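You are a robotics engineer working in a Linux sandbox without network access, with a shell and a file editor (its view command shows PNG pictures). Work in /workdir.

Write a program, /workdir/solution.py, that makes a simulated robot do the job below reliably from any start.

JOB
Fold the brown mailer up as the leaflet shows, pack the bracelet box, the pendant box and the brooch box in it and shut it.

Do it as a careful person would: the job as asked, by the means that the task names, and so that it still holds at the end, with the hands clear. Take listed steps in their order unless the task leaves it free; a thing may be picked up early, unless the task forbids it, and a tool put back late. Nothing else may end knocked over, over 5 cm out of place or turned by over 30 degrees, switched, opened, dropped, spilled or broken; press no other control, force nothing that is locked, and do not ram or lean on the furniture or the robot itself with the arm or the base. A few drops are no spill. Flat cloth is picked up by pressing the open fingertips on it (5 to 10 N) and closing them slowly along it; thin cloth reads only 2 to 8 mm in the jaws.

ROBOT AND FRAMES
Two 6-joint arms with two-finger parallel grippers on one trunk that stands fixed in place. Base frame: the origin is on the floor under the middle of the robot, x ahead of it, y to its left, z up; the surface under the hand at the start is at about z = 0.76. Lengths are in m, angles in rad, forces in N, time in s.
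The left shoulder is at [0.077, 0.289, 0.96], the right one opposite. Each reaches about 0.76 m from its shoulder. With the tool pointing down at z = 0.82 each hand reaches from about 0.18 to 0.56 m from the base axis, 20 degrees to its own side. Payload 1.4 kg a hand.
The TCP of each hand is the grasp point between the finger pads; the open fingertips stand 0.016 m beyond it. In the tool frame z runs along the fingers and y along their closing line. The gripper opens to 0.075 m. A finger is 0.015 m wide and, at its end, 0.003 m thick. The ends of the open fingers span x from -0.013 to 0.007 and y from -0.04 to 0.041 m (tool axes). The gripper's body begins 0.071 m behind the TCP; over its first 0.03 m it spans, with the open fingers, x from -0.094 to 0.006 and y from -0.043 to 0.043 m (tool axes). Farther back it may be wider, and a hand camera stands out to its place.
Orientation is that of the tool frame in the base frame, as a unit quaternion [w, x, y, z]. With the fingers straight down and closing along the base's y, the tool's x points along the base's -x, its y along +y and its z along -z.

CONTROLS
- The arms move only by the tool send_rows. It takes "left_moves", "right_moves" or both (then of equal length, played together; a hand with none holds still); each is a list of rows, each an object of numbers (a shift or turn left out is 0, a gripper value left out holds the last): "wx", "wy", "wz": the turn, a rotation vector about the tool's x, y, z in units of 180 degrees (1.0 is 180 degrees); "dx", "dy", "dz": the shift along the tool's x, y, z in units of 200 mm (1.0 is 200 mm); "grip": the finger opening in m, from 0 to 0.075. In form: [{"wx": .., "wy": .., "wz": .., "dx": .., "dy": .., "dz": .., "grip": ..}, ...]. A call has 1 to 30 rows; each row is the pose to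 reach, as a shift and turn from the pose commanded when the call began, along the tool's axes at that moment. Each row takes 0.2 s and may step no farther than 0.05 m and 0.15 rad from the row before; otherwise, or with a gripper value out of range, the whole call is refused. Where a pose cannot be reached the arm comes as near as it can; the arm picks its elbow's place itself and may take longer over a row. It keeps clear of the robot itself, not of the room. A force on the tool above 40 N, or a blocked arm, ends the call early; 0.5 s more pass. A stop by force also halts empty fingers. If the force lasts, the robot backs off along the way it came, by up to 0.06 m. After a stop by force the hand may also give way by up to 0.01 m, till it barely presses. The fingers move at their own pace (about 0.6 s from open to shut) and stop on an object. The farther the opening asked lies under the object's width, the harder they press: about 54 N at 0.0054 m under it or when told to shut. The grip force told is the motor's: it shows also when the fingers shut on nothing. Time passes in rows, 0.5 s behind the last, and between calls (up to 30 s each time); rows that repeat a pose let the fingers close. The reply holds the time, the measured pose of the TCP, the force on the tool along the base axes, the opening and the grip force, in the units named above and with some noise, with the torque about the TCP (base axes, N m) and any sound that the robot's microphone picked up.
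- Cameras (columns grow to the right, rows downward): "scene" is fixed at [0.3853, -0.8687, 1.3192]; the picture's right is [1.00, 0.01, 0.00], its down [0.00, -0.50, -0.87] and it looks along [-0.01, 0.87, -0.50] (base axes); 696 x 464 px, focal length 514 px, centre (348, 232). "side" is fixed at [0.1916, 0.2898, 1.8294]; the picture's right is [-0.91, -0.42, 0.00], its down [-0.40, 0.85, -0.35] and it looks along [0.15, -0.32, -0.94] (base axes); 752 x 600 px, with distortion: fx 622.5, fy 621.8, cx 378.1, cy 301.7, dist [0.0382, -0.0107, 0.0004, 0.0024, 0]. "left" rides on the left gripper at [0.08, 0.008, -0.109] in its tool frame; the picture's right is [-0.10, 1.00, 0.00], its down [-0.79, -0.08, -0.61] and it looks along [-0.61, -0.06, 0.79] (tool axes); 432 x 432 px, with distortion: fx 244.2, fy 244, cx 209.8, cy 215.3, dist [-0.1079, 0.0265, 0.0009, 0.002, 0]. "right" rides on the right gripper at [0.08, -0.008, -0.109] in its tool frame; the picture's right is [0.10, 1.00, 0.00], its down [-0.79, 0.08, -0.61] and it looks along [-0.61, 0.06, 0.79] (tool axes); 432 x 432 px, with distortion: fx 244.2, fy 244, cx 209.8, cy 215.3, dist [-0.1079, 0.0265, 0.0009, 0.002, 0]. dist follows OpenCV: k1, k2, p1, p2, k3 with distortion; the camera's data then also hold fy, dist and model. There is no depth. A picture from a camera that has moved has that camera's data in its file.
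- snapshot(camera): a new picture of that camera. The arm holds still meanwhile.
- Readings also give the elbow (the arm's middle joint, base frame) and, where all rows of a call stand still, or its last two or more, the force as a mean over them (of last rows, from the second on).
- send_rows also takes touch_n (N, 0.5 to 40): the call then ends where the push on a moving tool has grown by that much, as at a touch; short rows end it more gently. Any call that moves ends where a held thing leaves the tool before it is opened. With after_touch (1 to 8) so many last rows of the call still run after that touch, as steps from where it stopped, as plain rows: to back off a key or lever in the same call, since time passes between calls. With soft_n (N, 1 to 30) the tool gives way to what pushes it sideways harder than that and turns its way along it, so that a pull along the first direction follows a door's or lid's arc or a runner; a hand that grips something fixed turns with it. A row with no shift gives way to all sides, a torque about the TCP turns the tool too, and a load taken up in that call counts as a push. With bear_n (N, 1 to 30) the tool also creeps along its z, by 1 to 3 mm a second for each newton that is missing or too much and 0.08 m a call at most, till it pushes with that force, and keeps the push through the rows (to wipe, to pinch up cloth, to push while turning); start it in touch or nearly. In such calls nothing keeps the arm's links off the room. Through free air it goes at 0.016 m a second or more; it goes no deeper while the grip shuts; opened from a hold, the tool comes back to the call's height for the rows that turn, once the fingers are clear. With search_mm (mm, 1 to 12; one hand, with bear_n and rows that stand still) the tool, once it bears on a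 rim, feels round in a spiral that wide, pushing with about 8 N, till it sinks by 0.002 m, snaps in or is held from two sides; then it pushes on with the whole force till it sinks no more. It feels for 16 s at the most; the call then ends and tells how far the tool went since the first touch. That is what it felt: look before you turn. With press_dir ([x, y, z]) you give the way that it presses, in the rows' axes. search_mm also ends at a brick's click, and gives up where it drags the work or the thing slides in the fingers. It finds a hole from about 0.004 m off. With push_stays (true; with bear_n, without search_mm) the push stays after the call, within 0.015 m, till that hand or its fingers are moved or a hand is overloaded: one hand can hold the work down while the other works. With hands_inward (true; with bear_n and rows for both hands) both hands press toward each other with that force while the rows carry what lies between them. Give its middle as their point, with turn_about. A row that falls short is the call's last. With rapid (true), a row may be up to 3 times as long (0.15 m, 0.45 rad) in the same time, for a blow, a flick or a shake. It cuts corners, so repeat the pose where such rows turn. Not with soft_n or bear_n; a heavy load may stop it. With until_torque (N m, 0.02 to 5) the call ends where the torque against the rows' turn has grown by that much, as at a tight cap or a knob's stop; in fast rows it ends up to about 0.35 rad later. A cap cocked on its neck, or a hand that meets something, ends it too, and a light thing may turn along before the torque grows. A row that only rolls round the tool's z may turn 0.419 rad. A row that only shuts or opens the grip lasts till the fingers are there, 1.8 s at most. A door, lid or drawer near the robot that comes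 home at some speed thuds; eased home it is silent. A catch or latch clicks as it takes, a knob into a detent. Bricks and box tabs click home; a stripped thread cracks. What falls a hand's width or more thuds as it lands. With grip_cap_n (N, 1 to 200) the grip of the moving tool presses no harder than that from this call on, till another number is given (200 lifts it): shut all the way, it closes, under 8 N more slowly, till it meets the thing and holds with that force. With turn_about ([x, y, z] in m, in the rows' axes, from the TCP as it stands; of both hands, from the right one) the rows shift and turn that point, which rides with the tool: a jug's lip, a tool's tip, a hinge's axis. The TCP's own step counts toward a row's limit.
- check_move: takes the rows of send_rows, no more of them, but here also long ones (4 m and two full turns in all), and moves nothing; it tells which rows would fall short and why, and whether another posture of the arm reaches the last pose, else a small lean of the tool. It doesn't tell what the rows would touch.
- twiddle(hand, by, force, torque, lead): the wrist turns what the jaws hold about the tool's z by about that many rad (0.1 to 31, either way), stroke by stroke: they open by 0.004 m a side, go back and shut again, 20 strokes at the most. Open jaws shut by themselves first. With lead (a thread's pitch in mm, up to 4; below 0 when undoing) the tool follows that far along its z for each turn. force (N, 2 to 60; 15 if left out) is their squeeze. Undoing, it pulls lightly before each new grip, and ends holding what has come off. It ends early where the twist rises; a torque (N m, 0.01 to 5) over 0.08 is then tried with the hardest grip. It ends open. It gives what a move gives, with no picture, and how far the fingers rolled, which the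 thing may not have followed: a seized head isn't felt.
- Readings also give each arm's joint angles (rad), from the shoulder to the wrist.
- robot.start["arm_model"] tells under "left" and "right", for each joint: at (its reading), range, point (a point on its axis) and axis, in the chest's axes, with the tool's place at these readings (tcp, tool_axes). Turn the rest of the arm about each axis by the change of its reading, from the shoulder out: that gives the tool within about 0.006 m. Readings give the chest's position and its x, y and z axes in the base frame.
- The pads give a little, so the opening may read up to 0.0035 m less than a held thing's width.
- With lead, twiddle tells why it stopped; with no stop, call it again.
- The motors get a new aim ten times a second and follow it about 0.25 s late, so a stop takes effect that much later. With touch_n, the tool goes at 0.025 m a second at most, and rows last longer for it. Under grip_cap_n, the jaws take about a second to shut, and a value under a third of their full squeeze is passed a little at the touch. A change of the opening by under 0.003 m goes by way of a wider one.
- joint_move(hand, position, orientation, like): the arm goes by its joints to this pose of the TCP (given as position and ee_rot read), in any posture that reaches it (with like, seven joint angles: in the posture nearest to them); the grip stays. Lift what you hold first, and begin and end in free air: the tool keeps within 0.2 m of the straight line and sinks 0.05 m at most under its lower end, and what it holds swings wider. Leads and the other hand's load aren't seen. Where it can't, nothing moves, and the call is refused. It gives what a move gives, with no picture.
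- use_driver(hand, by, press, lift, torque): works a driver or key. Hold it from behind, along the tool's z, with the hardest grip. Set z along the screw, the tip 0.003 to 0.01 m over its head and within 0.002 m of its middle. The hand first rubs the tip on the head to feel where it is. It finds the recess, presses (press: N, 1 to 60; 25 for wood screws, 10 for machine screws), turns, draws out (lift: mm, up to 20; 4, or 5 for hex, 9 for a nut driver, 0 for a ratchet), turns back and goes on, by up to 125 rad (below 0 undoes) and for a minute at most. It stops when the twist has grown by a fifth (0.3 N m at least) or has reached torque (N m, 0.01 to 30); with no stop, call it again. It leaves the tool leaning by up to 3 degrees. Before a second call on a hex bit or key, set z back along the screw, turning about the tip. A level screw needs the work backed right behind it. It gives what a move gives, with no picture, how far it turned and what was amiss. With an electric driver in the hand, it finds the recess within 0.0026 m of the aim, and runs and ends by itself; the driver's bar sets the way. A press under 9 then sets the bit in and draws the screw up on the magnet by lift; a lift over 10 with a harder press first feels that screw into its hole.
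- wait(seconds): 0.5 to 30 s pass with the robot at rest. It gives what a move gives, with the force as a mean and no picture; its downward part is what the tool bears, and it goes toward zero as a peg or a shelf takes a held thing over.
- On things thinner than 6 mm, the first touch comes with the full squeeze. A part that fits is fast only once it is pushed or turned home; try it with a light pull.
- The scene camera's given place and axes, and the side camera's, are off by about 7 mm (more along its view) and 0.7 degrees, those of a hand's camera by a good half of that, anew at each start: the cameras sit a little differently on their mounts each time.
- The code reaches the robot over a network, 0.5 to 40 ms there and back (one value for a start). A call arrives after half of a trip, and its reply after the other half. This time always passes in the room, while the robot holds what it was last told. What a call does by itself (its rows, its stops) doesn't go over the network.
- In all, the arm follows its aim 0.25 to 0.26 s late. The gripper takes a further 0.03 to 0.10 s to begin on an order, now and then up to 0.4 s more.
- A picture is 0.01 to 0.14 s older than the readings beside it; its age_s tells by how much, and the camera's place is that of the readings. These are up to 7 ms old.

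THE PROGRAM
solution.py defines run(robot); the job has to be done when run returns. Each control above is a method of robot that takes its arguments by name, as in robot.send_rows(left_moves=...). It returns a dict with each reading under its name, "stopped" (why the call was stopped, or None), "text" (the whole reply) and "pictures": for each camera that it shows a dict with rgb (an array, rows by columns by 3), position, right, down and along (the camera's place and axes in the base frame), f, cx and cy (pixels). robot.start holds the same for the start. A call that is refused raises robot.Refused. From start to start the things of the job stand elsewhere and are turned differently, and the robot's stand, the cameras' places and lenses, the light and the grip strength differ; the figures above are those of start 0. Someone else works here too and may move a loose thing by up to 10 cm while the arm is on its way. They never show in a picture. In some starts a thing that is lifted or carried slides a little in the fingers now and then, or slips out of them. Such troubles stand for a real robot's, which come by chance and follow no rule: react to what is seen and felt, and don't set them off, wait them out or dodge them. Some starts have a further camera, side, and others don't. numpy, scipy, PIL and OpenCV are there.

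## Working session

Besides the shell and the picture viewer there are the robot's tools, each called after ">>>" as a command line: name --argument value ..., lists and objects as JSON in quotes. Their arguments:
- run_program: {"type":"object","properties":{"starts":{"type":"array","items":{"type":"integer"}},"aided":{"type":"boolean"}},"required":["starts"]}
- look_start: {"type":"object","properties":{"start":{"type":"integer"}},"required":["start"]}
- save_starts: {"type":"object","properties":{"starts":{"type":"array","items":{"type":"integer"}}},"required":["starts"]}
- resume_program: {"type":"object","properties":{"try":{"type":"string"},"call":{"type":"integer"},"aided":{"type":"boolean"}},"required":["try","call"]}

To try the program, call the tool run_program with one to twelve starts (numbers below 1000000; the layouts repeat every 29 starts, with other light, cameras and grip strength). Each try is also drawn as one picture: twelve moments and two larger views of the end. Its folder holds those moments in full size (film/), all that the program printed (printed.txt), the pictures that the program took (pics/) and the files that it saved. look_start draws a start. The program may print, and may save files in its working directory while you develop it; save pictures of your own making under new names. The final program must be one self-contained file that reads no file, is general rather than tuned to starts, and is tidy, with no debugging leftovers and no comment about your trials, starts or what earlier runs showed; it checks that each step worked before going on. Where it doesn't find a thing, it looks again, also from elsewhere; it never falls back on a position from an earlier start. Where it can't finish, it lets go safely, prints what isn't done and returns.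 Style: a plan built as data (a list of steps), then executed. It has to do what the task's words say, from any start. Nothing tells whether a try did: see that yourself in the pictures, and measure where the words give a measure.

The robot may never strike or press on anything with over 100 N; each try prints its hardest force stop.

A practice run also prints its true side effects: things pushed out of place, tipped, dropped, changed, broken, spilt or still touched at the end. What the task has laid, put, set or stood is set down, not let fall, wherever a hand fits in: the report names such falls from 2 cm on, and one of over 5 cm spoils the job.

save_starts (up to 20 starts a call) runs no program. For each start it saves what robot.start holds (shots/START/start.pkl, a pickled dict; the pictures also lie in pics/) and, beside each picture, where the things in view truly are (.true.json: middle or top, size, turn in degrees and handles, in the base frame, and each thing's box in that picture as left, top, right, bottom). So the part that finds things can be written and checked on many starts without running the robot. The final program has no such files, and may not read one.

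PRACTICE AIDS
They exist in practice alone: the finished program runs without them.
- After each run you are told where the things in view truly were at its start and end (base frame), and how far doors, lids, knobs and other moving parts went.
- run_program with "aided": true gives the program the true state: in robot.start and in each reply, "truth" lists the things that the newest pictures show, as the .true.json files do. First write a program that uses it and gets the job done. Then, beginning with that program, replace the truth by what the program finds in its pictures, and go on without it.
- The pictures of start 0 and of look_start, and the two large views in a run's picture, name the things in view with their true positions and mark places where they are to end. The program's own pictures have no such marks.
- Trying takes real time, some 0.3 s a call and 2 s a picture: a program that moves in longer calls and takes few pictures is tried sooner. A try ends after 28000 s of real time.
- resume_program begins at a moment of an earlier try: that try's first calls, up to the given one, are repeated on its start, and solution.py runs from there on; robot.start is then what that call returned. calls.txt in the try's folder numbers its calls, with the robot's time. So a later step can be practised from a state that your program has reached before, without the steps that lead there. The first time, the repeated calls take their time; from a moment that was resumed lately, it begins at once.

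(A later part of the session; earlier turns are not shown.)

```bash
cd /workdir; cat src/a_geom.py src/b_card.py
```

```text
"""Folds the brown mailer, packs the three jewellery boxes in it and shuts it.

Lengths are in mm, forces in N, joint angles in rad and all other angles in degrees.
The mailer's frame has its origin under the middle of its floor, X towards the lid and Y to the left.
"""
import itertools
from dataclasses import dataclass, field, replace

import cv2
import numpy as np
from scipy.optimize import least_squares
from scipy.spatial.transform import Rotation

TABLE = 760.0
SIGN = {"left": 1, "right": -1}
OTHER = {"left": "right", "right": "left"}
EX, EY, EZ = np.eye(3)


class Failed(Exception):
    """A step could not be done."""


# ---------------------------------------------------------------- geometry

def rot(vector):
    vector = np.array(vector, float)
    return Rotation.from_rotvec(vector.reshape(-1, 3)).as_matrix().reshape(vector.shape + (3,))


def turn(axis, degrees):
    return rot(np.radians(degrees)[..., None] * axis)


def rotvec(R):
    return Rotation.from_matrix(R.reshape(-1, 3, 3)).as_rotvec().reshape(R.shape[:-1])


def spin(R, vector):
    return np.einsum("...ab,...b->...a", R[..., :3, :3], vector)


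def pose(R=np.eye(3), p=(0, 0, 0)):
    T = np.zeros(np.broadcast_shapes(np.shape(R)[:-2], np.shape(p)[:-1]) + (4, 4))
    T[..., :3, :3], T[..., :3, 3], T[..., 3, 3] = R, p, 1
    return T


def inv(T):
    R = np.swapaxes(T[..., :3, :3], -1, -2)
    return pose(R, -spin(R, T[..., :3, 3]))


def put(T, points):
    return spin(T, points) + T[..., :3, 3]


def about(axis, point, degrees):
    R = turn(axis, degrees)
    return pose(R, point - spin(R, point))


def between(first, last, share):
    """Tool axes part of the way from the first to the last."""
    return first @ rot(rotvec(np.swapaxes(first, -1, -2) @ last) * np.asarray(share)[..., None])


def nudge(six):
    return pose(rot(six[:3]), six[3:6])


def placed(x, y, heading):
    return pose(turn(EZ, heading), (x, y, TABLE))


def norm(vectors):
    return np.linalg.norm(vectors, axis=-1)


def unit(vectors):
    return vectors / np.maximum(norm(vectors), 1e-9)[..., None]


def box_distance(points, low, high):
    beyond = np.maximum(np.subtract(low, points), np.subtract(points, high))
    return norm(np.maximum(beyond, 0)) + np.minimum(beyond.max(-1), 0)


# ---------------------------------------------------------------- the arms

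JOINT_POINTS = np.array([[0, 0, 0], [20, 0, 0], [20, 0, 264], [265, 0, 324], [339, 0, 324], [339, 0, 324.0]])
JOINT_AXES = np.array([EZ, EY, EY, EY, EZ, EX])
JOINT_LOW = np.array([-2.58, -1.535, -1.535, -1.535, -1.535, -2.059])
JOINT_HIGH = np.array([2.58, 2.059, 1.483, 1.535, 1.535, 2.059])
JOINT_STIFFNESS = np.array([250, 330, 330, 14, 15, 12.0])  # N m / rad
TCP_AT_ZERO = pose([[0, 0, 1], [0, 1, 0], [-1, 0, 0]], (505.3, 0, 280))
LINK_MASSES = [(1, 1.47, (20, 0, 130)), (2, 0.98, (140, 0, 318)), (3, 0.47, (320, 0, 378)),
               (4, 0.40, (375, 0, 328)), (5, 0.70, (420, 0, 324))]
DOWN = np.diag([-1.0, 1, -1])
TIP = np.array([3, 0, 16.0])
WIDE = 75.0

# How a real arm differs from its readings: joint offsets, camera mount, arm mount, sag under load.
TRIM_MEAN = np.r_[0, .012, 0, 0, 0, 0, [0] * 6, 0, -.024, 0, 0, 0, -3, 0, .0008, .0005, .008, .015, 0]
TRIM_SPREAD = np.r_[.01, .012, .01, .05, .03, .05, [.005] * 3, [4] * 3, .004, .01, 0, 15, 5, 4,
                    0, .0003, .0003, .004, .002, 0]

# Balls (x, y, z, radius) that cover one shut finger, the rest of the hand and the arm's links.
FINGER_BALLS = np.array([(3, 1, 13, 3), (2, 1.5, 1, 3.5), (-5, 1.5, 0, 3.5), (2, 2, -14, 4), (-13, 2, -15, 4),
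                         (0, 4, -30, 6), (-19, 4, -31, 6), (-2, 7, -45, 8), (-26, 6, -46, 8),
                         (-4, 10, -62, 10), (-36, 9, -62, 10), (-4, 10, -80, 11)])
HAND_BALLS = np.array([(x, y, -84, 13) for x in (-7, -44, -81) for y in (-30, 0, 30)]
                      + [(-44, 0, z, 34) for z in (-122, -165)]
                      + [(86, 0, -120, 18), (52, 0, -126, 9), (18, 0, -126, 10)], float)
LINK_BALLS = [(3, (339, 0, 390), 38), (3, (300, 0, 355), 38), (3, (265, 0, 324), 40),
              (2, (205, 0, 324), 30), (2, (150, 0, 324), 30), (2, (95, 0, 324), 32), (2, (25, 0, 280), 50)]
BALL_RADII = np.r_[np.repeat(FINGER_BALLS[:, 3], 2), HAND_BALLS[:, 3], [b[2] for b in LINK_BALLS]]
FINGER_ENDS, FINGERS = 10, 2 * len(FINGER_BALLS)


class Arm:
    """One arm: its kinematics, its calibration and what it was last told."""

    def __init__(self, side):
        self.side = side
        self.base = np.array([60, 300 * SIGN[side], 960.0])
        self.trim = TRIM_MEAN.copy()
        self.aim = None
        self.gap = WIDE

    def links(self, q):
        steps = about(JOINT_AXES, JOINT_POINTS, np.degrees(q))
        frames = [pose(p=self.base)]
        for j in range(6):
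            frames.append(frames[-1] @ steps[..., j, :, :])
        return np.stack(frames[1:], -3)

    def fk(self, q):
        return self.links(q)[..., 5, :, :] @ TCP_AT_ZERO

    def ik(self, T):
        """Joint angles for a TCP pose; beyond the arm's length the elbow comes out past its limit."""
        x, y, z = (T[..., :3, i] for i in range(3))
        wrist = T[..., :3, 3] - 166.3 * z - 44 * x - self.base
        swing = np.arctan2(wrist[..., 1], wrist[..., 0])
        c, s = np.cos(swing), np.sin(swing)
        bend = np.arcsin(np.clip(c * z[..., 1] - s * z[..., 0], -1, 1))
        pitch = np.arctan2(-c * z[..., 0] - s * z[..., 1], -z[..., 2]) + np.pi / 2
        out = np.hypot(wrist[..., 0], wrist[..., 1]) - 20 - 74 * np.cos(pitch)
        up = wrist[..., 2] + 74 * np.sin(pitch)
        a, b, d = 264, np.hypot(245, 60), np.hypot(out, up)
        shoulder = np.arctan2(out, up) - np.arccos(np.clip((a * a + d * d - b * b) / (2 * a * d), -1, 1))
        elbow = np.arctan2(245, -60) - np.arccos(np.clip((a * a + b * b - d * d) / (2 * a * b), -1, 1))
        elbow = elbow - 0.1 * np.clip(d - (a + b - 2), 0, 5)
        before = rot(swing[..., None] * EZ) @ rot(pitch[..., None] * EY) @ rot(bend[..., None] * EZ)
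        across = spin(np.swapaxes(before, -1, -2), y)
        roll = np.arctan2(across[..., 2], across[..., 1])
        return np.stack([swing, shoulder, elbow, pitch - shoulder - elbow, bend, roll], -1)

    @staticmethod
    def torques(frames, point, force):
        lever = point[..., None, :] - put(frames, JOINT_POINTS)
        return (np.cross(spin(frames, JOINT_AXES), lever) * np.asarray(force)[..., None, :]).sum(-1) / 1000

    def weight(self, frames):
        return sum(self.torques(frames, put(frames[..., k, :, :], centre), -9.81 * mass * EZ) * (np.arange(6) <= k)
                   for k, mass, centre in LINK_MASSES)

    def mount(self, trim):
        return pose(p=self.base) @ nudge(trim[12:18]) @ pose(p=-self.base)

    def true(self, q, trim=None):
        """Where the unloaded TCP really is at these motor angles."""
        trim = self.trim if trim is None else trim
        return self.mount(trim) @ self.fk(q + trim[:6] + trim[18:] * self.weight(self.links(q)))

    def motor(self, T, force=(0, 0, 0)):
        """Motor angles that bring the real TCP to T while the fingertips push with that force."""
        q = self.ik(inv(self.mount(self.trim)) @ T)
        frames = self.links(q)
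        load = self.torques(frames, put(T, TIP), force)
        return q - self.trim[:6] - self.trim[18:] * (self.weight(frames) - load) + load / JOINT_STIFFNESS

    def balls(self, T, gap):
        both = np.tile([1, -1], len(FINGER_BALLS))
        local = np.zeros(np.shape(gap) + (FINGERS + len(HAND_BALLS), 3))
        local[...] = np.r_[np.repeat(FINGER_BALLS[:, :3], 2, 0), HAND_BALLS[:, :3]]
        local[..., :FINGERS, 1] = (local[..., :FINGERS, 1] + np.asarray(gap)[..., None] / 2) * both
        frames = self.links(self.ik(T))[..., [b[0] for b in LINK_BALLS], :, :]
        return np.concatenate([put(T[..., None, :, :], local), put(frames, [b[1] for b in LINK_BALLS])], -2)


def joint_room(q):
    return np.minimum(q - JOINT_LOW, JOINT_HIGH - q).min(-1)


# ---------------------------------------------------------------- the mailer

CARD = 2.8


@dataclass
class Panel:
    """A flat piece of the blank; `out` points away from its crease, which lies `crease` from the origin."""
    parent: str
    out: np.ndarray
    crease: float
    outline: np.ndarray

    def __post_init__(self):
        corners = np.array(self.outline, float)
        if cv2.contourArea(corners.astype("f"), oriented=True) < 0:
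            corners = corners[::-1]
        self.outline = np.c_[corners, np.full(len(corners), CARD / 2)]
        self.normals = unit(np.cross(np.roll(self.outline, -1, 0) - self.outline, EZ))
        self.offsets = (self.normals * self.outline).sum(1)
        self.axis = np.cross(self.out, EZ)
        self.pivot = self.out * self.crease + EZ * CARD / 2
        self.length = (self.outline @ self.out).max() - self.crease

    def fold(self, degrees):
        return about(self.axis, self.pivot, degrees)

    def point(self, radius, along):
        """A point of the flat blank, `radius` from the crease and at the coordinate `along` beside it."""
        return self.pivot + self.out * np.asarray(radius, float)[..., None] + np.abs(self.axis) * along

    def outside(self, points):
        return (points @ self.normals.T - self.offsets).max(-1)


def cut_panels():
    def both_sides(half):
        return half + [(x, -y) for x, y in half[::-1]]

    def both_ends(half):
        return half + [(-x, y) for x, y in half[::-1]]

    panels = {
        "floor": Panel(None, EX, 0, both_sides([(-66.5, 108.3), (66.5, 108.3)])),
        "front wall": Panel("floor", -EX, 66.5, both_sides([(-137.3, 105), (-66.5, 105)])),
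        "back wall": Panel("floor", EX, 66.5, both_sides([(66.5, 105), (137.2, 105)])),
        "lid": Panel("back wall", EX, 137.2, both_sides([(137.2, 96.5), (267, 96.5)])),
        "tuck flap": Panel("lid", EX, 267, both_sides([(267, 92), (311, 92), (321, 89), (328, 82), (331, 72)])),
    }
    ear = np.array([(69, 105), (135.8, 105), (133.5, 141), (120, 166.5), (70, 166.5)])
    wing = [(140, 96.5), (146, 116), (158, 133), (175, 147), (196, 158.5), (239, 158.5), (260, 96.5)]
    for side, s in SIGN.items():
        for name, parent, crease, outline in (
                ("front ear", "front wall", 105, ear * (-1, 1)),
                ("back ear", "back wall", 105, ear),
                ("outer wall", "floor", 108.3, both_ends([(67.7, 108.3), (67.7, 179.3)])),
                ("wall top", f"{side} outer wall", 179.3, both_ends([(64, 179.3), (64, 186.1)])),
                ("inner wall", f"{side} wall top", 186.1, both_ends([(64, 186.1), (60.7, 254.5)])),
                ("lid wing", "lid", 96.5, wing)):
            panels[f"{side} {name}"] = Panel(parent, EY * s, crease, np.multiply(outline, (1, s)))
    return panels


PANELS = cut_panels()


def panel_frames(angles):
    """For each panel, the pose that takes points of the flat blank to the folded mailer."""
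    frames = {None: np.eye(4)}
    for name, panel in PANELS.items():
        frames[name] = frames[panel.parent] @ panel.fold(angles.get(name, 0.0))
    return frames


def card_distance(points, angles, skip=()):
    """Distance from points (..., moments, balls, 3) to the card; an angle may differ from moment to moment."""
    nearest = np.inf
    frames = panel_frames(angles)
    for name, panel in PANELS.items():
        if name not in skip:
            back = inv(frames[name])
            local = points @ np.swapaxes(back[..., :3, :3], -1, -2) + back[..., None, :3, 3]
            nearest = np.minimum(nearest, np.hypot(np.maximum(panel.outside(local), 0), local[..., 2] - CARD / 2))
    return nearest - CARD / 2
```

```bash
cd /workdir; cat src/d_motion.py
```

```text
# ---------------------------------------------------------------- moving without bumping into things

ROW_TIME = 0.2
ROBOT_BODY = [((-150, -470, 800), (165, 470, 858)), ((-40, -40, 850), (40, 40, 1600)),
              ((10, 250, 850), (125, 350, 1000)), ((10, -350, 850), (125, -250, 1000))]
BOX_SIZES = {"bracelet box": (150, 42, 19), "pendant box": (80, 54, 19), "brooch box": (54, 54, 19)}


def tight(room, least, plenty):
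    """0 where there is plenty of room, 1 where there is just enough, and more below that."""
    return np.maximum((plenty - room) / (plenty - least), 0) ** 2


def choices(*ranges):
    return np.array(list(itertools.product(*ranges)), float).T


def pointing(roll, lean, towards):
    """Tool axes: fingers down, rolled, and with the wrist leaning towards that compass direction."""
    return turn(spin(turn(EZ, towards), EY), lean) @ turn(EZ, roll) @ DOWN


def tip_at(R, point, tip=TIP):
    return pose(R, point - spin(R, tip))


@dataclass
class Stroke:
    """The ways in which a hand could make one movement; poses and forces are in the mailer's frame."""
    side: str
    poses: np.ndarray  # ways x moments x 4 x 4
    cost: np.ndarray
    gaps: np.ndarray = 0.0
    forces: np.ndarray = 0.0
    angles: dict = field(default_factory=dict)
    touches: tuple = ()

    def __post_init__(self):
        moments = self.poses.shape[-3]
        self.gaps = np.broadcast_to(self.gaps, moments).astype(float)
        self.forces = np.broadcast_to(self.forces, (moments, 3)).astype(float)

    def way(self, index):
        return replace(self, poses=self.poses[index], cost=self.cost[index])


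class Rig:
    """The two arms and what is known about the things around them."""

    def __init__(self, robot):
        self.robot = robot
        self.reply = robot.start
        self.arms = {side: Arm(side) for side in SIGN}
        self.random = np.random.default_rng(0)
        self.place = None
        self.angles = {name: 0.0 for name in PANELS if name != "floor"}
        self.boxes = {}
        self.carried = {}
        for side in SIGN:
            self.take_readings_as_aim(side)

    @property
    def frame(self):
        return placed(*self.place)

    def read_pose(self, side):
        w, x, y, z = self.reply[f"{side}_ee_rot"]
        return pose(Rotation.from_quat([x, y, z, w]).as_matrix(), np.multiply(self.reply[f"{side}_position"], 1000))

    def read_joints(self, side):
        return self.arms[side].ik(self.read_pose(side))

    def read_force(self, side):
        """The push of that hand on its work, in the mailer's axes."""
        return -spin(inv(self.frame), self.reply.get(f"{side}_mean force", self.reply[f"{side}_force"]))

    def read_gap(self, side):
        return self.reply[f"{side}_opening"] * 1000

    def hand(self, side):
        """Where that hand is, in the mailer's frame."""
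        return inv(self.frame) @ self.arms[side].true(self.read_joints(side))

    def take_readings_as_aim(self, side):
        arm = self.arms[side]
        arm.aim, arm.force = self.read_pose(side), np.zeros(3)
        arm.pose = arm.true(self.read_joints(side))

    def wait(self, seconds):
        self.reply = self.robot.wait(seconds=seconds)

    def play(self, tracks, rest=0, **options):
        """Sends rows of motor angles and finger gaps for one or both arms, splitting rows that are too long."""
        pieces, rows = 1, {}
        for side, (q, gaps) in tracks.items():
            arm = self.arms[side]
            q = np.r_[[arm.ik(arm.aim)], np.clip(q, JOINT_LOW + .004, JOINT_HIGH - .004)]
            steps = inv(arm.fk(q[:-1])) @ arm.fk(q[1:])
            pieces = np.maximum(pieces, np.maximum(norm(steps[:, :3, 3]) / 48, norm(rotvec(steps[:, :3, :3])) / .144))
            rows[side] = np.c_[q, np.r_[arm.gap, gaps]]
        ends = np.r_[0, np.cumsum(np.ceil(pieces))]
        order = np.arange(1, ends[-1] + rest + 1)
        for part in np.array_split(order, -(-len(order) // 30)):
            moves = {}
            for side in tracks:
                arm = self.arms[side]
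                *q, gaps = (np.interp(part, ends, column) for column in rows[side].T)
                aims = arm.fk(np.transpose(q))
                steps = inv(arm.aim) @ aims
                table = np.c_[rotvec(steps[:, :3, :3]) / np.pi, steps[:, :3, 3] / 200, np.clip(gaps / 1000, 0, .075)]
                moves[f"{side}_moves"] = [dict(zip(("wx", "wy", "wz", "dx", "dy", "dz", "grip"), row))
                                          for row in table.tolist()]
                arm.aim, arm.gap = aims[-1], gaps[-1]
            try:
                self.reply = self.robot.send_rows(**moves, **options)
                trouble = self.reply["stopped"] or next((v for k, v in self.reply.items() if "out of reach" in k), None)
            except self.robot.Refused as refusal:
                trouble = str(refusal)
            if trouble:
                for side in tracks:
                    self.settle(side)
                raise Failed(f"the arm was stopped: {trouble}")

    def settle(self, side):
        """Makes the arm's aim the place where it is, after a move was cut short."""
        try:
            self.reply = self.robot.joint_move(hand=side, position=list(self.reply[f"{side}_position"]),
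                                               orientation=list(self.reply[f"{side}_ee_rot"]))
        except self.robot.Refused:
            pass
        self.take_readings_as_aim(side)

    def glide(self, goals, speed=60, rest=0, **options):
        """Moves hands in step through (poses, gaps, forces) given in the mailer's frame."""
        keys, spans = {}, 1e-3
        for side, (poses, gaps, forces) in goals.items():
            arm = self.arms[side]
            poses = np.concatenate([[arm.pose], self.frame @ np.reshape(poses, (-1, 4, 4))])
            gaps = np.r_[arm.gap, np.broadcast_to(arm.gap if gaps is None else gaps, len(poses) - 1)]
            forces = np.r_[[arm.force], np.broadcast_to(spin(self.frame, forces), (len(poses) - 1, 3))]
            aims = arm.fk(arm.motor(poses, forces))
            steps = inv(aims[:-1]) @ aims[1:]
            spans = np.maximum(spans, np.max([norm(steps[:, :3, 3]) / speed, norm(rotvec(steps[:, :3, :3])) / .55,
                                              np.abs(np.diff(gaps)) / 60], 0))
            keys[side] = poses, gaps, forces
        times = np.r_[0, np.cumsum(spans)]
        at = np.interp(np.linspace(0, times[-1], int(times[-1] / ROW_TIME) + 2)[1:], times, np.arange(len(times)))
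        i = np.minimum(at.astype(int), len(spans) - 1)
        share = (at - i)[:, None]
        tracks = {}
        for side, (poses, gaps, forces) in keys.items():
            arm = self.arms[side]
            steps = inv(poses[i]) @ poses[i + 1]
            dense = poses[i] @ pose(rot(rotvec(steps[:, :3, :3]) * share), steps[:, :3, 3] * share)
            tracks[side] = (arm.motor(dense, forces[i] + (forces[i + 1] - forces[i]) * share),
                            np.interp(at, np.arange(len(gaps)), gaps))
            arm.pose, arm.force = poses[-1], forces[-1]
        self.play(tracks, rest, **options)

    def move(self, side, poses, gaps=None, forces=(0, 0, 0), **options):
        self.glide({side: (poses, gaps, forces)}, **options)

    def follow(self, stroke, part, **options):
        self.move(stroke.side, stroke.poses[part], stroke.gaps[part], stroke.forces[part], **options)

    def grip(self, side, gap, **options):
        arm = self.arms[side]
        self.play({side: (arm.ik(arm.aim)[None], np.array([gap], float))}, rest=3, **options)

    def crowding(self, side, poses, gaps, angles=None, touches=(), spare=0):
        """How cramped a hand is at each of its poses (base frame), and the balls that cover its arm there."""
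        balls = self.arms[side].balls(poses, gaps)
        local = put(inv(self.frame), balls)
        angles = {**self.angles, **(angles or {})}
        loose = np.concatenate([card_distance(local[..., :FINGERS, :], angles, touches),
                                card_distance(local[..., FINGERS:, :], angles)], -1)
        for name, where in self.boxes.items():
            if name not in touches:
                half = np.divide(BOX_SIZES[name], 2)
                loose = np.minimum(loose, box_distance(put(inv(where), balls), -half, half))
        low = local[..., 2] - BALL_RADII
        if "table" in touches:
            low = low[..., FINGER_ENDS:]
        return (self.near_body(balls) + tight(low.min(-1), 3, 8 + spare)
                + tight((loose - BALL_RADII).min(-1), 2, 8 + spare)), balls

    @staticmethod
    def near_body(balls):
        return tight((np.min([box_distance(balls, *box) for box in ROBOT_BODY], 0) - BALL_RADII).min(-1), 14, 26)

    @staticmethod
    def elbowing(balls, others):
        balls, others = np.float32(balls - (400, 0, TABLE)), np.float32(others - (400, 0, TABLE))
        square = ((balls ** 2).sum(-1)[..., :, None] + (others ** 2).sum(-1)[..., None, :]
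                  - 2 * balls @ np.swapaxes(others, -1, -2))
        apart = np.sqrt(np.maximum(square, 0)) - np.float32(BALL_RADII[:, None] + BALL_RADII)
        return tight(apart.min((-1, -2)), 18, 35)

    def rate(self, stroke, keep=60):
        """The best ways of a stroke: their numbers, how cramped they are and the balls that they sweep."""
        moments = stroke.poses.shape[1]
        some = np.unique(np.linspace(0, moments - 1, min(moments, 14)).round().astype(int))
        poses = self.frame @ stroke.poses[:, some]
        arm = self.arms[stroke.side]
        q = arm.motor(poses, spin(self.frame, stroke.forces[some]))
        strain = tight(joint_room(q).min(1), .02, .14)
        ways = np.argsort(stroke.cost + strain)[:8 * keep]
        angles = {name: a[some] if np.size(a) == moments > 1 else a for name, a in stroke.angles.items()}
        crowding, balls = self.crowding(stroke.side, poses[ways], stroke.gaps[some], angles, stroke.touches)
        aimed = arm.balls(arm.true(q[ways, ::2]), stroke.gaps[some][::2])
        cramp = strain[ways] + crowding.max(1) + self.near_body(aimed).max(1)
        balls = np.concatenate([balls, aimed], 1)
        best = np.argsort(stroke.cost[ways] + cramp)[:keep]
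        return ways[best], cramp[best], balls[best]

    def choose(self, first, *others, limit=4.0):
        """Picks a way for a stroke of one hand and for the strokes that the other hand makes meanwhile."""
        ways, cramp, balls = self.rate(first)
        total, picks = first.cost[ways] + cramp, []
        for stroke in others:
            its_ways, its_cramp, its_balls = self.rate(stroke, 30)
            pair = its_cramp + np.array([self.elbowing(its_balls[:, :, None], b).max((1, 2)) for b in balls])
            best = (pair + stroke.cost[its_ways]).argmin(1)
            pair = pair[np.arange(len(ways)), best]
            total, cramp = total + pair + stroke.cost[its_ways[best]], np.maximum(cramp, pair)
            picks.append(its_ways[best])
        best = total.argmin()
        self.cramp = cramp[best], total[best]
        if cramp[best] > limit:
            raise Failed("there is no room for the hands")
        return [first.way(ways[best])] + [stroke.way(pick[best]) for stroke, pick in zip(others, picks)]

    def travel(self, side, goal, gap):
        """Takes a hand through free air to a pose in the mailer's frame, round whatever is in the way."""
        arm, other = self.arms[side], self.arms[OTHER[side]]
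        goal = self.frame @ goal
        low, high = JOINT_LOW + .01, JOINT_HIGH - .01
        start, end = arm.ik(arm.aim), np.clip(arm.motor(goal), low, high)
        others = other.balls(other.pose, other.gap)

        def route(bows, share):
            waves = np.sin(np.pi * share[:, None] * np.arange(1, 5))
            return np.clip(start + (end - start) * share[:, None] + waves @ bows, low, high)

        def opening(share):
            return np.interp(share, (.25, .75), (arm.gap, gap))

        share = np.linspace(0, 1, 26)
        bows, spread = np.zeros((4, 6)), np.array([.25, .25, .25, .3, .3, .2]) / np.arange(1, 5)[:, None]
        for attempt in range(24):
            tries = bows + self.random.normal(size=(24, 4, 6)) * spread * np.linspace(0, 1, 24)[:, None, None] ** 2
            q = route(tries if attempt else tries[:1], share)
            poses = arm.true(q)
            cramp, balls = self.crowding(side, poses, opening(share), spare=16)
            cramp += self.elbowing(balls, others) + self.load_crowding(side, poses) + tight(joint_room(q), 0, .05)
            cramp = np.sqrt(cramp)
            excused = np.maximum(cramp[:, :1] - 6 * share, cramp[:, -1:] - 6 * share[::-1])
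            worst = np.maximum(cramp - np.maximum(excused, 0), 0)
            best = (worst.max(1) + worst.mean(1) + .2 * norm(np.diff(q, axis=1)).sum(1)).argmin()
            bows = tries[best]
            if worst[best].max() < .15 + .03 * attempt:
                break
        if worst[best].max() > 1:
            raise Failed(f"there is no free way for the {side} hand")
        share = np.linspace(0, 1, 200)
        q = route(bows, share)
        steps = inv(arm.fk(q[:-1])) @ arm.fk(q[1:])
        spans = np.max([norm(steps[:, :3, 3]) / 220, norm(rotvec(steps[:, :3, :3])) / .68,
                        np.abs(np.diff(q, axis=0)).max(1) / .9], 0)
        times = np.r_[0, np.cumsum(spans + 1e-3)]
        share = np.interp(np.linspace(0, times[-1], int(times[-1] / ROW_TIME) + 2)[1:], times, share)
        arm.pose, arm.force = goal, np.zeros(3)
        self.play({side: (route(bows, share), opening(share))})

    def load_crowding(self, side, poses):
        """How near a carried box comes to the card, the table and the robot."""
        if side not in self.carried:
            return 0
        name, held = self.carried[side]
        corners = choices((-.5, -.25, 0, .25, .5), (-.5, .5), (-.5,)).T * BOX_SIZES[name]
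        points = put((poses @ held)[..., None, :, :], corners)
        room = np.min([card_distance(put(inv(self.frame), points), self.angles), points[..., 2] - TABLE - 20,
                       box_distance(points, *ROBOT_BODY[0])], 0)
        return tight(room.min(-1), 8, 30)

    def begin(self, stroke):
        self.travel(stroke.side, stroke.poses[0], stroke.gaps[0])

    def feel_down(self, side, target, depth=7):
        """Lowers the fingertips until they bear on something; gives how far above the target that was, or None."""
        self.move(side, pose(p=6 * EZ) @ target, rest=2)
        idle = np.clip(self.read_force(side)[2], -1, 1)
        for height in np.arange(0, -depth, -1.5):
            self.move(side, pose(p=height * EZ) @ target, rest=2)
            if idle - self.read_force(side)[2] > 2.2:
                return self.hand(side)[2, 3] - target[2, 3]
        return None

    def press(self, hold, force):
        """Sets the fingertips on the card and presses it to the table."""
        side, target = hold.side, hold.poses[0]
        self.travel(side, target @ pose(p=-35 * EZ), hold.gaps[0])
        height = self.feel_down(side, target, 14)
        if height is None:
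            raise Failed(f"the {side} hand does not feel the card")
        hold.poses = pose(p=height * EZ) @ hold.poses
        hold.forces[0] = -.6 * force * EZ
        for _ in range(4):
            self.follow(hold, 0, rest=3)
            missing = -force * EZ - self.read_force(side)
            if abs(missing[2]) < 2 and norm(missing[:2]) < 1.5:
                break
            hold.forces[0] += np.clip(.8 * missing, -8, 8)

    def let_go(self, hold):
        self.move(hold.side, hold.poses[0], rest=1)
        self.move(hold.side, [pose(p=6 * EZ) @ hold.poses[0], hold.poses[0] @ pose(p=-35 * EZ)])
```

```bash
cd /workdir; cat src/e_strokes.py src/f_job.py; cat dev/harness.py
```

```text
# ---------------------------------------------------------------- movements that fold card

HOLD = 25  # N with which one hand pins the card to the table
YIELD = 0.8  # N mm of moment that bend one mm of crease


def compass(vector):
    return np.degrees(np.arctan2(vector[1], vector[0]))


def holding(side, spots, *strokes, on="floor"):
    """Shut fingertips standing on the card, clear of all that the other hand's strokes swing about."""
    spot, roll, lean, towards = choices(range(len(spots)), range(-135, 181, 45), (0, 15, 28, 40, 50, 58), range(0, 360, 20))
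    wanted = (lean > 0) | (towards == 0)
    spot, roll, lean, towards = spot[wanted].astype(int), roll[wanted], lean[wanted], towards[wanted]
    points = np.c_[np.array(spots)[spot], CARD + 2.5 * np.sin(np.radians(lean))]
    names = {name for stroke in strokes for name in stroke.angles}
    swings = {name: np.concatenate([np.resize(s.angles.get(name, 0.0), len(s.gaps)) for s in strokes]) for name in names}
    return Stroke(side, tip_at(pointing(roll, lean, towards), points)[:, None], (lean / 70) ** 2 + .1 * spot,
                  forces=-HOLD * EZ, angles=swings, touches=(on, "table"))


def facing(name, flip, tilt, slant=0.0, yaw=0.0):
    """Tool axes with the fingers closing across a flat panel's edge and the wrist tilted outwards."""
    panel = PANELS[name]
    return (turn(EZ, yaw) @ turn(panel.axis, -np.asarray(tilt)) @ turn(panel.out, slant)
            @ turn(EZ, compass(panel.axis) + flip) @ DOWN)


def prying(side, name, along, flip, slant, axes, points, pushes, swings, cost):
    """The pad of one open finger catches a flat panel's cut edge; then its corner goes through the points."""
    panel, gap = PANELS[name], 40
    first = facing(name, flip, 8, slant)
    corner = np.c_[-6.5 * np.sign(first[:, 2, 0].round(3)), np.sign(first[:, :, 1] @ panel.out) * gap / 2, 0 * flip + TIP[2]]
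    edge = panel.point(panel.length + np.array([6, 6, -1, -1]), along) + np.outer([35, 0, 0, 0], EZ) - CARD / 2 * EZ
    forces = -np.outer(np.r_[0, 0, 3, pushes[0], pushes], panel.out)
    forces[2:4, 2] = -1.5
    poses = tip_at(np.concatenate([np.repeat(first[:, None], 4, 1), axes], 1), np.r_[edge, points], corner[:, None])
    return Stroke(side, poses, cost + (slant / 30) ** 2, gap, forces,
                  {name: np.r_[0, 0, 0, 0, angles] for name, angles in swings.items()}, (name, "table"))


def on_face(name, swings, radii, along, proud=CARD / 2):
    """Points on a panel's outer face while the card swings."""
    return put(panel_frames(swings)[name], PANELS[name].point(radii, along) - np.multiply.outer(proud, EZ))


def front_raising(side):
    """Pries the front wall up and folds it far enough over to spring back upright."""
    name = "front wall"
    angles = np.array([3, 6, 10, 15, 22, 30, 38, 50, 65, 80, 100, 122, 145])
    flip, slant, tilt = choices((0, 180), range(-40, 41, 10), (28, 22))
    axes = between(facing(name, flip, 8, slant)[:, None], facing(name, flip, tilt, slant)[:, None], np.minimum(angles / 15, 1))
    points = on_face(name, {name: angles}, np.interp(angles, (38, 72), (70, 55)), 40 * SIGN[side])
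    pushes = np.interp(angles, (35, 65, 140), (8, 4, 2.5))
    return prying(side, name, 40 * SIGN[side], flip, slant, axes, points, pushes, {name: angles}, (28 - tilt) / 20)


def back_raising(side):
    """Pries a lid wing off the table, slides the finger under it and swings lid and back wall upright."""
    s, name, along = SIGN[side], f"{side} lid wing", 222
    wing, lid, wall, radii, pushes, tilted = np.array([
        (2, 0, 0, 61, 4.5, .05), (5, 0, 1, 61, 4.5, .15), (8, 0, 2, 61, 4, .3), (10, 0, 3, 61, 3.5, .45),
        (11, 1, 4, 61, 3, .75), (11, 1, 5, 61, 3, 1), (18, 2, 5, 42, 2, 1), (16, 6, 15, 40, 0, 1),
        *[(12, 7, wall, 38, 0, 1) for wall in (30, 45, 58, 70, 82)]]).T
    flip, slant, tilt, yaw, roll = choices((0, 180), range(-40, 41, 10), (68, 62), range(-15, 46, 15), (.45, .7, 1))
    axes = between(facing(name, flip, 8, slant)[:, None], facing(name, flip, tilt, 0, s * yaw)[:, None], tilted)
    axes = axes @ turn(EZ, s * roll[:, None] * np.maximum(wall - 5, 0))
    swings = {name: wing, "lid": lid, "back wall": wall}
    cost = (68 - tilt) / 20 + (yaw / 50) ** 2
    return prying(side, name, along, flip, slant, axes, on_face(name, swings, radii, along), pushes, swings, cost)


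def sweeping(side, name, angles, radius, along, span, leans, directions, touches, entry):
    """Shut fingertips push on a panel's outer face and swing it through a span of angles."""
    panel = PANELS[name]
    base = panel_frames(angles)[panel.parent]
    roll, lean, towards = choices(range(-150, 181, 30), leans, directions)
    swing = np.r_[span[0], np.linspace(*span, 13)]
    fold = base @ panel.fold(swing)
    points = put(fold, panel.point(radius, along) - 3 * EZ)
    points[:, 2] = np.maximum(points[:, 2], 4)
    points[0] += entry
    forces = spin(fold, EZ) * YIELD * np.ptp(panel.outline @ panel.axis) / radius * np.r_[0, 0, [1] * 12][:, None]
    R = pointing(roll, lean, towards)
    blunt = np.maximum(R[:, :, 0] @ unit(np.array(entry, float)), 0)
    cost = ((lean - leans[0]) / 30) ** 2 + ((towards - directions[0]) / 70) ** 2 + blunt ** 2
    return Stroke(side, tip_at(R[:, None], points), cost, 0, forces, {name: swing}, (*touches, "table"))


# ---------------------------------------------------------------- the job

class Job(Rig):
    def note(self, *a): pass

    def catch_edge(self, stroke):
        """Lifts an edge a little and lets it go: it then stands just proud enough for the finger to get under it."""
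        side, poses, forces = stroke.side, stroke.poses, stroke.forces
        inward = unit(forces[3] * (1, 1, 0))
        self.begin(stroke)
        height = self.feel_down(side, poses[1])
        poses = pose(p=(-4 if height is None else height) * EZ) @ poses
        if height is not None:
            raised = pose(p=6 * EZ) @ poses
            self.move(side, pose(p=.3 * EZ) @ poses[1:3], forces=[0 * inward, inward], speed=20)
            self.move(side, poses[2], forces=4.5 * inward - 3 * EZ)
            self.move(side, raised[2], forces=4.5 * inward, speed=20)
            self.note("nick", side, raised[2])
            self.move(side, raised[1], speed=20)
            poses = pose(p=(self.feel_down(side, poses[1]) or 0) * EZ) @ poses
        stroke = replace(stroke, poses=poses)
        self.follow(stroke, slice(1, 3), speed=20)
        self.follow(stroke, 3)
        self.note("push", side, poses[3])
        return stroke

    def pry(self, stroke, checked):
        """Gets under an edge and follows the stroke up to a moment at which the card still holds the finger back."""
        for attempt in range(4):
            caught = self.catch_edge(stroke)
            self.follow(caught, slice(4, checked + 1), speed=30, rest=1)
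            self.note("pry", stroke.side, caught.poses[checked])
            ahead = put(self.hand(stroke.side), TIP) - put(caught.poses[checked], TIP)
            free = put(inv(self.frame) @ self.arms[stroke.side].true(self.arms[stroke.side].ik(self.arms[stroke.side].aim)), TIP) - put(caught.poses[checked], TIP)
            if ahead @ free < .55 * free @ free:
                return caught
            self.move(stroke.side, [pose(p=15 * EZ) @ caught.poses[checked], pose(p=15 * EZ) @ caught.poses[0]])
        raise Failed("the edge slips off the finger")

    def sweep(self, stroke, dwell=6):
        self.begin(stroke)
        self.follow(stroke, slice(1, 2), rest=2)
        self.note("in", stroke.side, stroke.poses[1])
        self.follow(stroke, slice(2, 7), rest=2)
        self.note("half", stroke.side, stroke.poses[6])
        self.follow(stroke, slice(7, None))
        self.wait(dwell)
        self.note("top", stroke.side, stroke.poses[-1])
        self.move(stroke.side, stroke.poses[:5:-1])
        self.note("back", stroke.side, stroke.poses[6])

    def wing_sweep(self, side, span):
        s = SIGN[side]
        return sweeping(side, "back wall", self.angles, 148, 125 * s, span, (50, 42, 58),
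                        np.array([90, 75, 105, 120, 60, 135]) * s, (f"{side} lid wing",), (0, 55 * s, 2))

    def back_wall(self, side="left"):
        s = SIGN[side]
        pry = back_raising(side)
        hold, pry = self.choose(holding(OTHER[side], [(x, y * s) for y in (20, -10) for x in (0, -30)], pry), pry)
        self.press(hold, 28)
        caught = self.pry(pry, 7)
        for part in (slice(8, 10), slice(10, 11), slice(11, 12), slice(12, 14), slice(14, 17)):
            self.follow(caught, part, speed=40)
            self.note("fold", side, caught.poses[part][-1])
        self.wait(3)
        self.move(side, caught.poses[:11:-1])
        self.move(side, caught.poses[12] @ pose(p=-45 * EZ))
        self.note("off")
        self.truelook(())
        self.let_go(hold)

    def back_over(self, side="left"):
        s = SIGN[side]
        sweep = self.wing_sweep(side, (self.angles["back wall"] - 18, 148))
        hold, sweep = self.choose(holding(OTHER[side], [(x, -215 * s) for x in (10, -10)], sweep, on=f"{OTHER[side]} inner wall"), sweep)
        self.press(hold, 25)
        self.sweep(sweep)
        self.move(side, pose(p=(0, 55 * s, 0)) @ sweep.poses[5])
        self.let_go(hold)

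    def front_wall(self, side="left"):
        s = SIGN[side]
        pry = front_raising(side)
        hold, pry = self.choose(holding(OTHER[side], [(x, y * s) for y in (0, -30, -60) for x in (15, 30)], pry), pry)
        self.press(hold, 28)
        caught = self.pry(pry, 7)
        for part in (slice(8, 10), slice(10, 12), slice(12, 14), slice(14, 17)):
            self.follow(caught, part, speed=40)
            self.note("fold", side, caught.poses[part][-1])
        self.wait(6)
        self.move(side, caught.poses[:11:-1])
        self.note("off")
        self.let_go(hold)

    def park(self):
        for side, s in SIGN.items():
            self.travel(side, inv(self.frame) @ pose(DOWN, (270, 400 * s if s > 0 else -250, 980)), WIDE)


import sys,pickle,time,traceback,os
import sol
from sol import *
np.set_printoptions(precision=1,suppress=True,linewidth=200)
CEN={'floor':(0,0),'front wall':(-101.8,0),'back wall':(102.2,0),'lid':(202.2,0)}
for sd,s in SIGN.items():
    for k,v in {'front ear':(-100.8,135),'back ear':(100.8,135),'outer wall':(0,144),'wall top':(0,182.9),'inner wall':(0,221.2),'lid wing':(203.6,123.8)}.items(): CEN[f'{sd} {k}']=(v[0],v[1]*s)
def pr(*a): print(' '.join(' '.join(map(str,a)).replace('[ ','[').split()).replace('. ',' ').replace('.]',']').replace(' ]',']').replace('-0 ','0 ').replace('-0]','0]'))
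def short(k): return ''.join(w[0] for w in k.split())
def describe(T):
    z=T[:3,2];lean=np.degrees(np.arccos(-z[2]));tw=compass(-z);R=turn(spin(turn(EZ,tw),EY),-lean)@T[:3,:3]
    return f"r{compass(-R[:,0]):.0f} l{lean:.0f} t{tw:.0f} @{put(T,TIP).round().astype(int)}"
def tdict(r): return {(t['name'].replace('brown mailer ','') if t['name']!='brown mailer' else 'floor'):t for t in r.get('truth') or []}
def tplace(T,ang,guess):
    F=panel_frames(ang);K=[k for k in T if k in CEN]
    if not K: return np.array(guess,float),0
    P=np.array([put(F[k],np.r_[CEN[k],1.4]) for k in K]);Q=np.array([T[k]['centre'] for k in K])*1000
    r=least_squares(lambda x:np.r_[(put(placed(*x),P)-Q).ravel(),(x[2]-guess[2])*.01],guess,loss='soft_l1');return r.x,np.abs(r.fun).max()
class Spy:
    def __init__(s,robot,n=0):
        s.r=robot;s.start=robot.start;s.Refused=robot.Refused;s.n=n;s.ang={};s.T={};s.take(robot.start)
    def take(s,r):
        if r.get('truth'): s.T=tdict(r);s.ang.update({k:t['now'] for k,t in s.T.items() if 'now' in t})
        for k,v in r.items():
            if 'sound' in k or 'heard' in k: print('   SOUND',s.n,k,v)
    def __getattr__(s,name):
        def f(**k):
            r=getattr(s.r,name)(**k);s.n+=1;s.take(r);return r
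        return f
class Dev(Job):
    def __init__(s,robot,resume=None):
        sys.stdout=open('out.txt','w',buffering=1);s.log=[];s.t0=time.time();s.shown={}
        Job.__init__(s,Spy(robot))
        if resume:
            d,n=resume;st=pickle.load(open(f'/workdir/runs/{d}/state{n}.pkl','rb'));s.robot.n=n;s.robot.ang={**st.pop('ang'),**s.robot.ang};s.__dict__.update(st)
    def cheat(s,start):
        X=pickle.load(open('/workdir/dev/models.pkl','rb'))
        for h in SIGN: x=X[start,h].copy();x[9:12]*=1000;x[15:18]*=1000;s.arms[h].trim=x
        x,y,th=np.load('/workdir/dev/poses.npy')[start];s.place=np.array([x*1000,y*1000,np.degrees(th+.002)])
    def save(s,tag=''):
        st={k:v for k,v in s.__dict__.items() if k not in('robot','log','t0','shown')};st['ang']=s.robot.ang
        pickle.dump(st,open(f'state{s.robot.n}.pkl','wb'));print(f'== state {s.robot.n} {tag} clock {s.reply["clock"]:.0f} real {time.time()-s.t0:.0f}')
    def snap(s,cam,tag=''):
        r=s.robot.snapshot(camera=cam)
        s.log.append(dict(cam=cam,tag=tag,n=s.robot.n,pic=r['pictures'][cam],reply={k:v for k,v in s.reply.items() if k not in('pictures','truth')},truth=s.robot.T,ang=dict(s.robot.ang),place=s.place))
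    def truelook(s,cams=('side','scene')):
        for c in cams: s.snap(c,'look')
        s.angles.update(s.robot.ang);s.place,e=tplace(s.robot.T,s.robot.ang,s.place);s.note('look')
    def note(s,tag,side=None,want=None):
        R=s.robot;p,e=tplace(R.T,R.ang,s.place);d=inv(s.frame)@placed(*p);o=f'{R.n} {tag}'
        if side:
            tip=put(s.hand(side),TIP);o+=f' {side[0]} tip{tip.round()} F{s.read_force(side).round()}'+(f' gap {s.read_gap(side):.1f}' if abs(s.read_gap(side)-s.arms[side].gap)>1.5 or tag.startswith('grip') else '')
            if want is not None: o+=f' lag{tip-put(want,TIP)}'
        ch={short(k):v for k,v in R.ang.items() if abs(v-s.shown.get(k,0))>.7};s.shown.update({k:v for k,v in R.ang.items() if short(k) in ch})
        pr(o,' '.join(f'{k}={v}' for k,v in ch.items()),(f'off{np.r_[d[:2,3],p[2]-s.place[2]]}' if np.abs(np.r_[d[:2,3],2*(p[2]-s.place[2])]).max()>1 else '')+(f' e{e:.0f}' if e>2 else '')+(f' TILT {R.T["floor"]["tilt"]}' if R.T.get('floor',{}).get('tilt') else ''))
    def choose(s,*a,**k):
        o=Job.choose(s,*a,**k);print('  plan %.2f %.2f'%s.cramp,' | '.join(x.side[0]+' '+describe(x.poses[min(1,len(x.poses)-1)]) for x in o));return o
    def play(s,*a,**k):
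        try: Job.play(s,*a,**k)
        finally: s.trace.append(({h:s.arms[h].aim for h in SIGN},{k:v for k,v in s.reply.items() if k not in('pictures','truth','text')}))
    trace=[]
    def do(s,f):
        try: f()
        except Exception: traceback.print_exc(file=sys.stdout,limit=-4)
        pickle.dump(s.log,open('log.pkl','wb'));pickle.dump(s.trace,open('trace.pkl','wb'))
```

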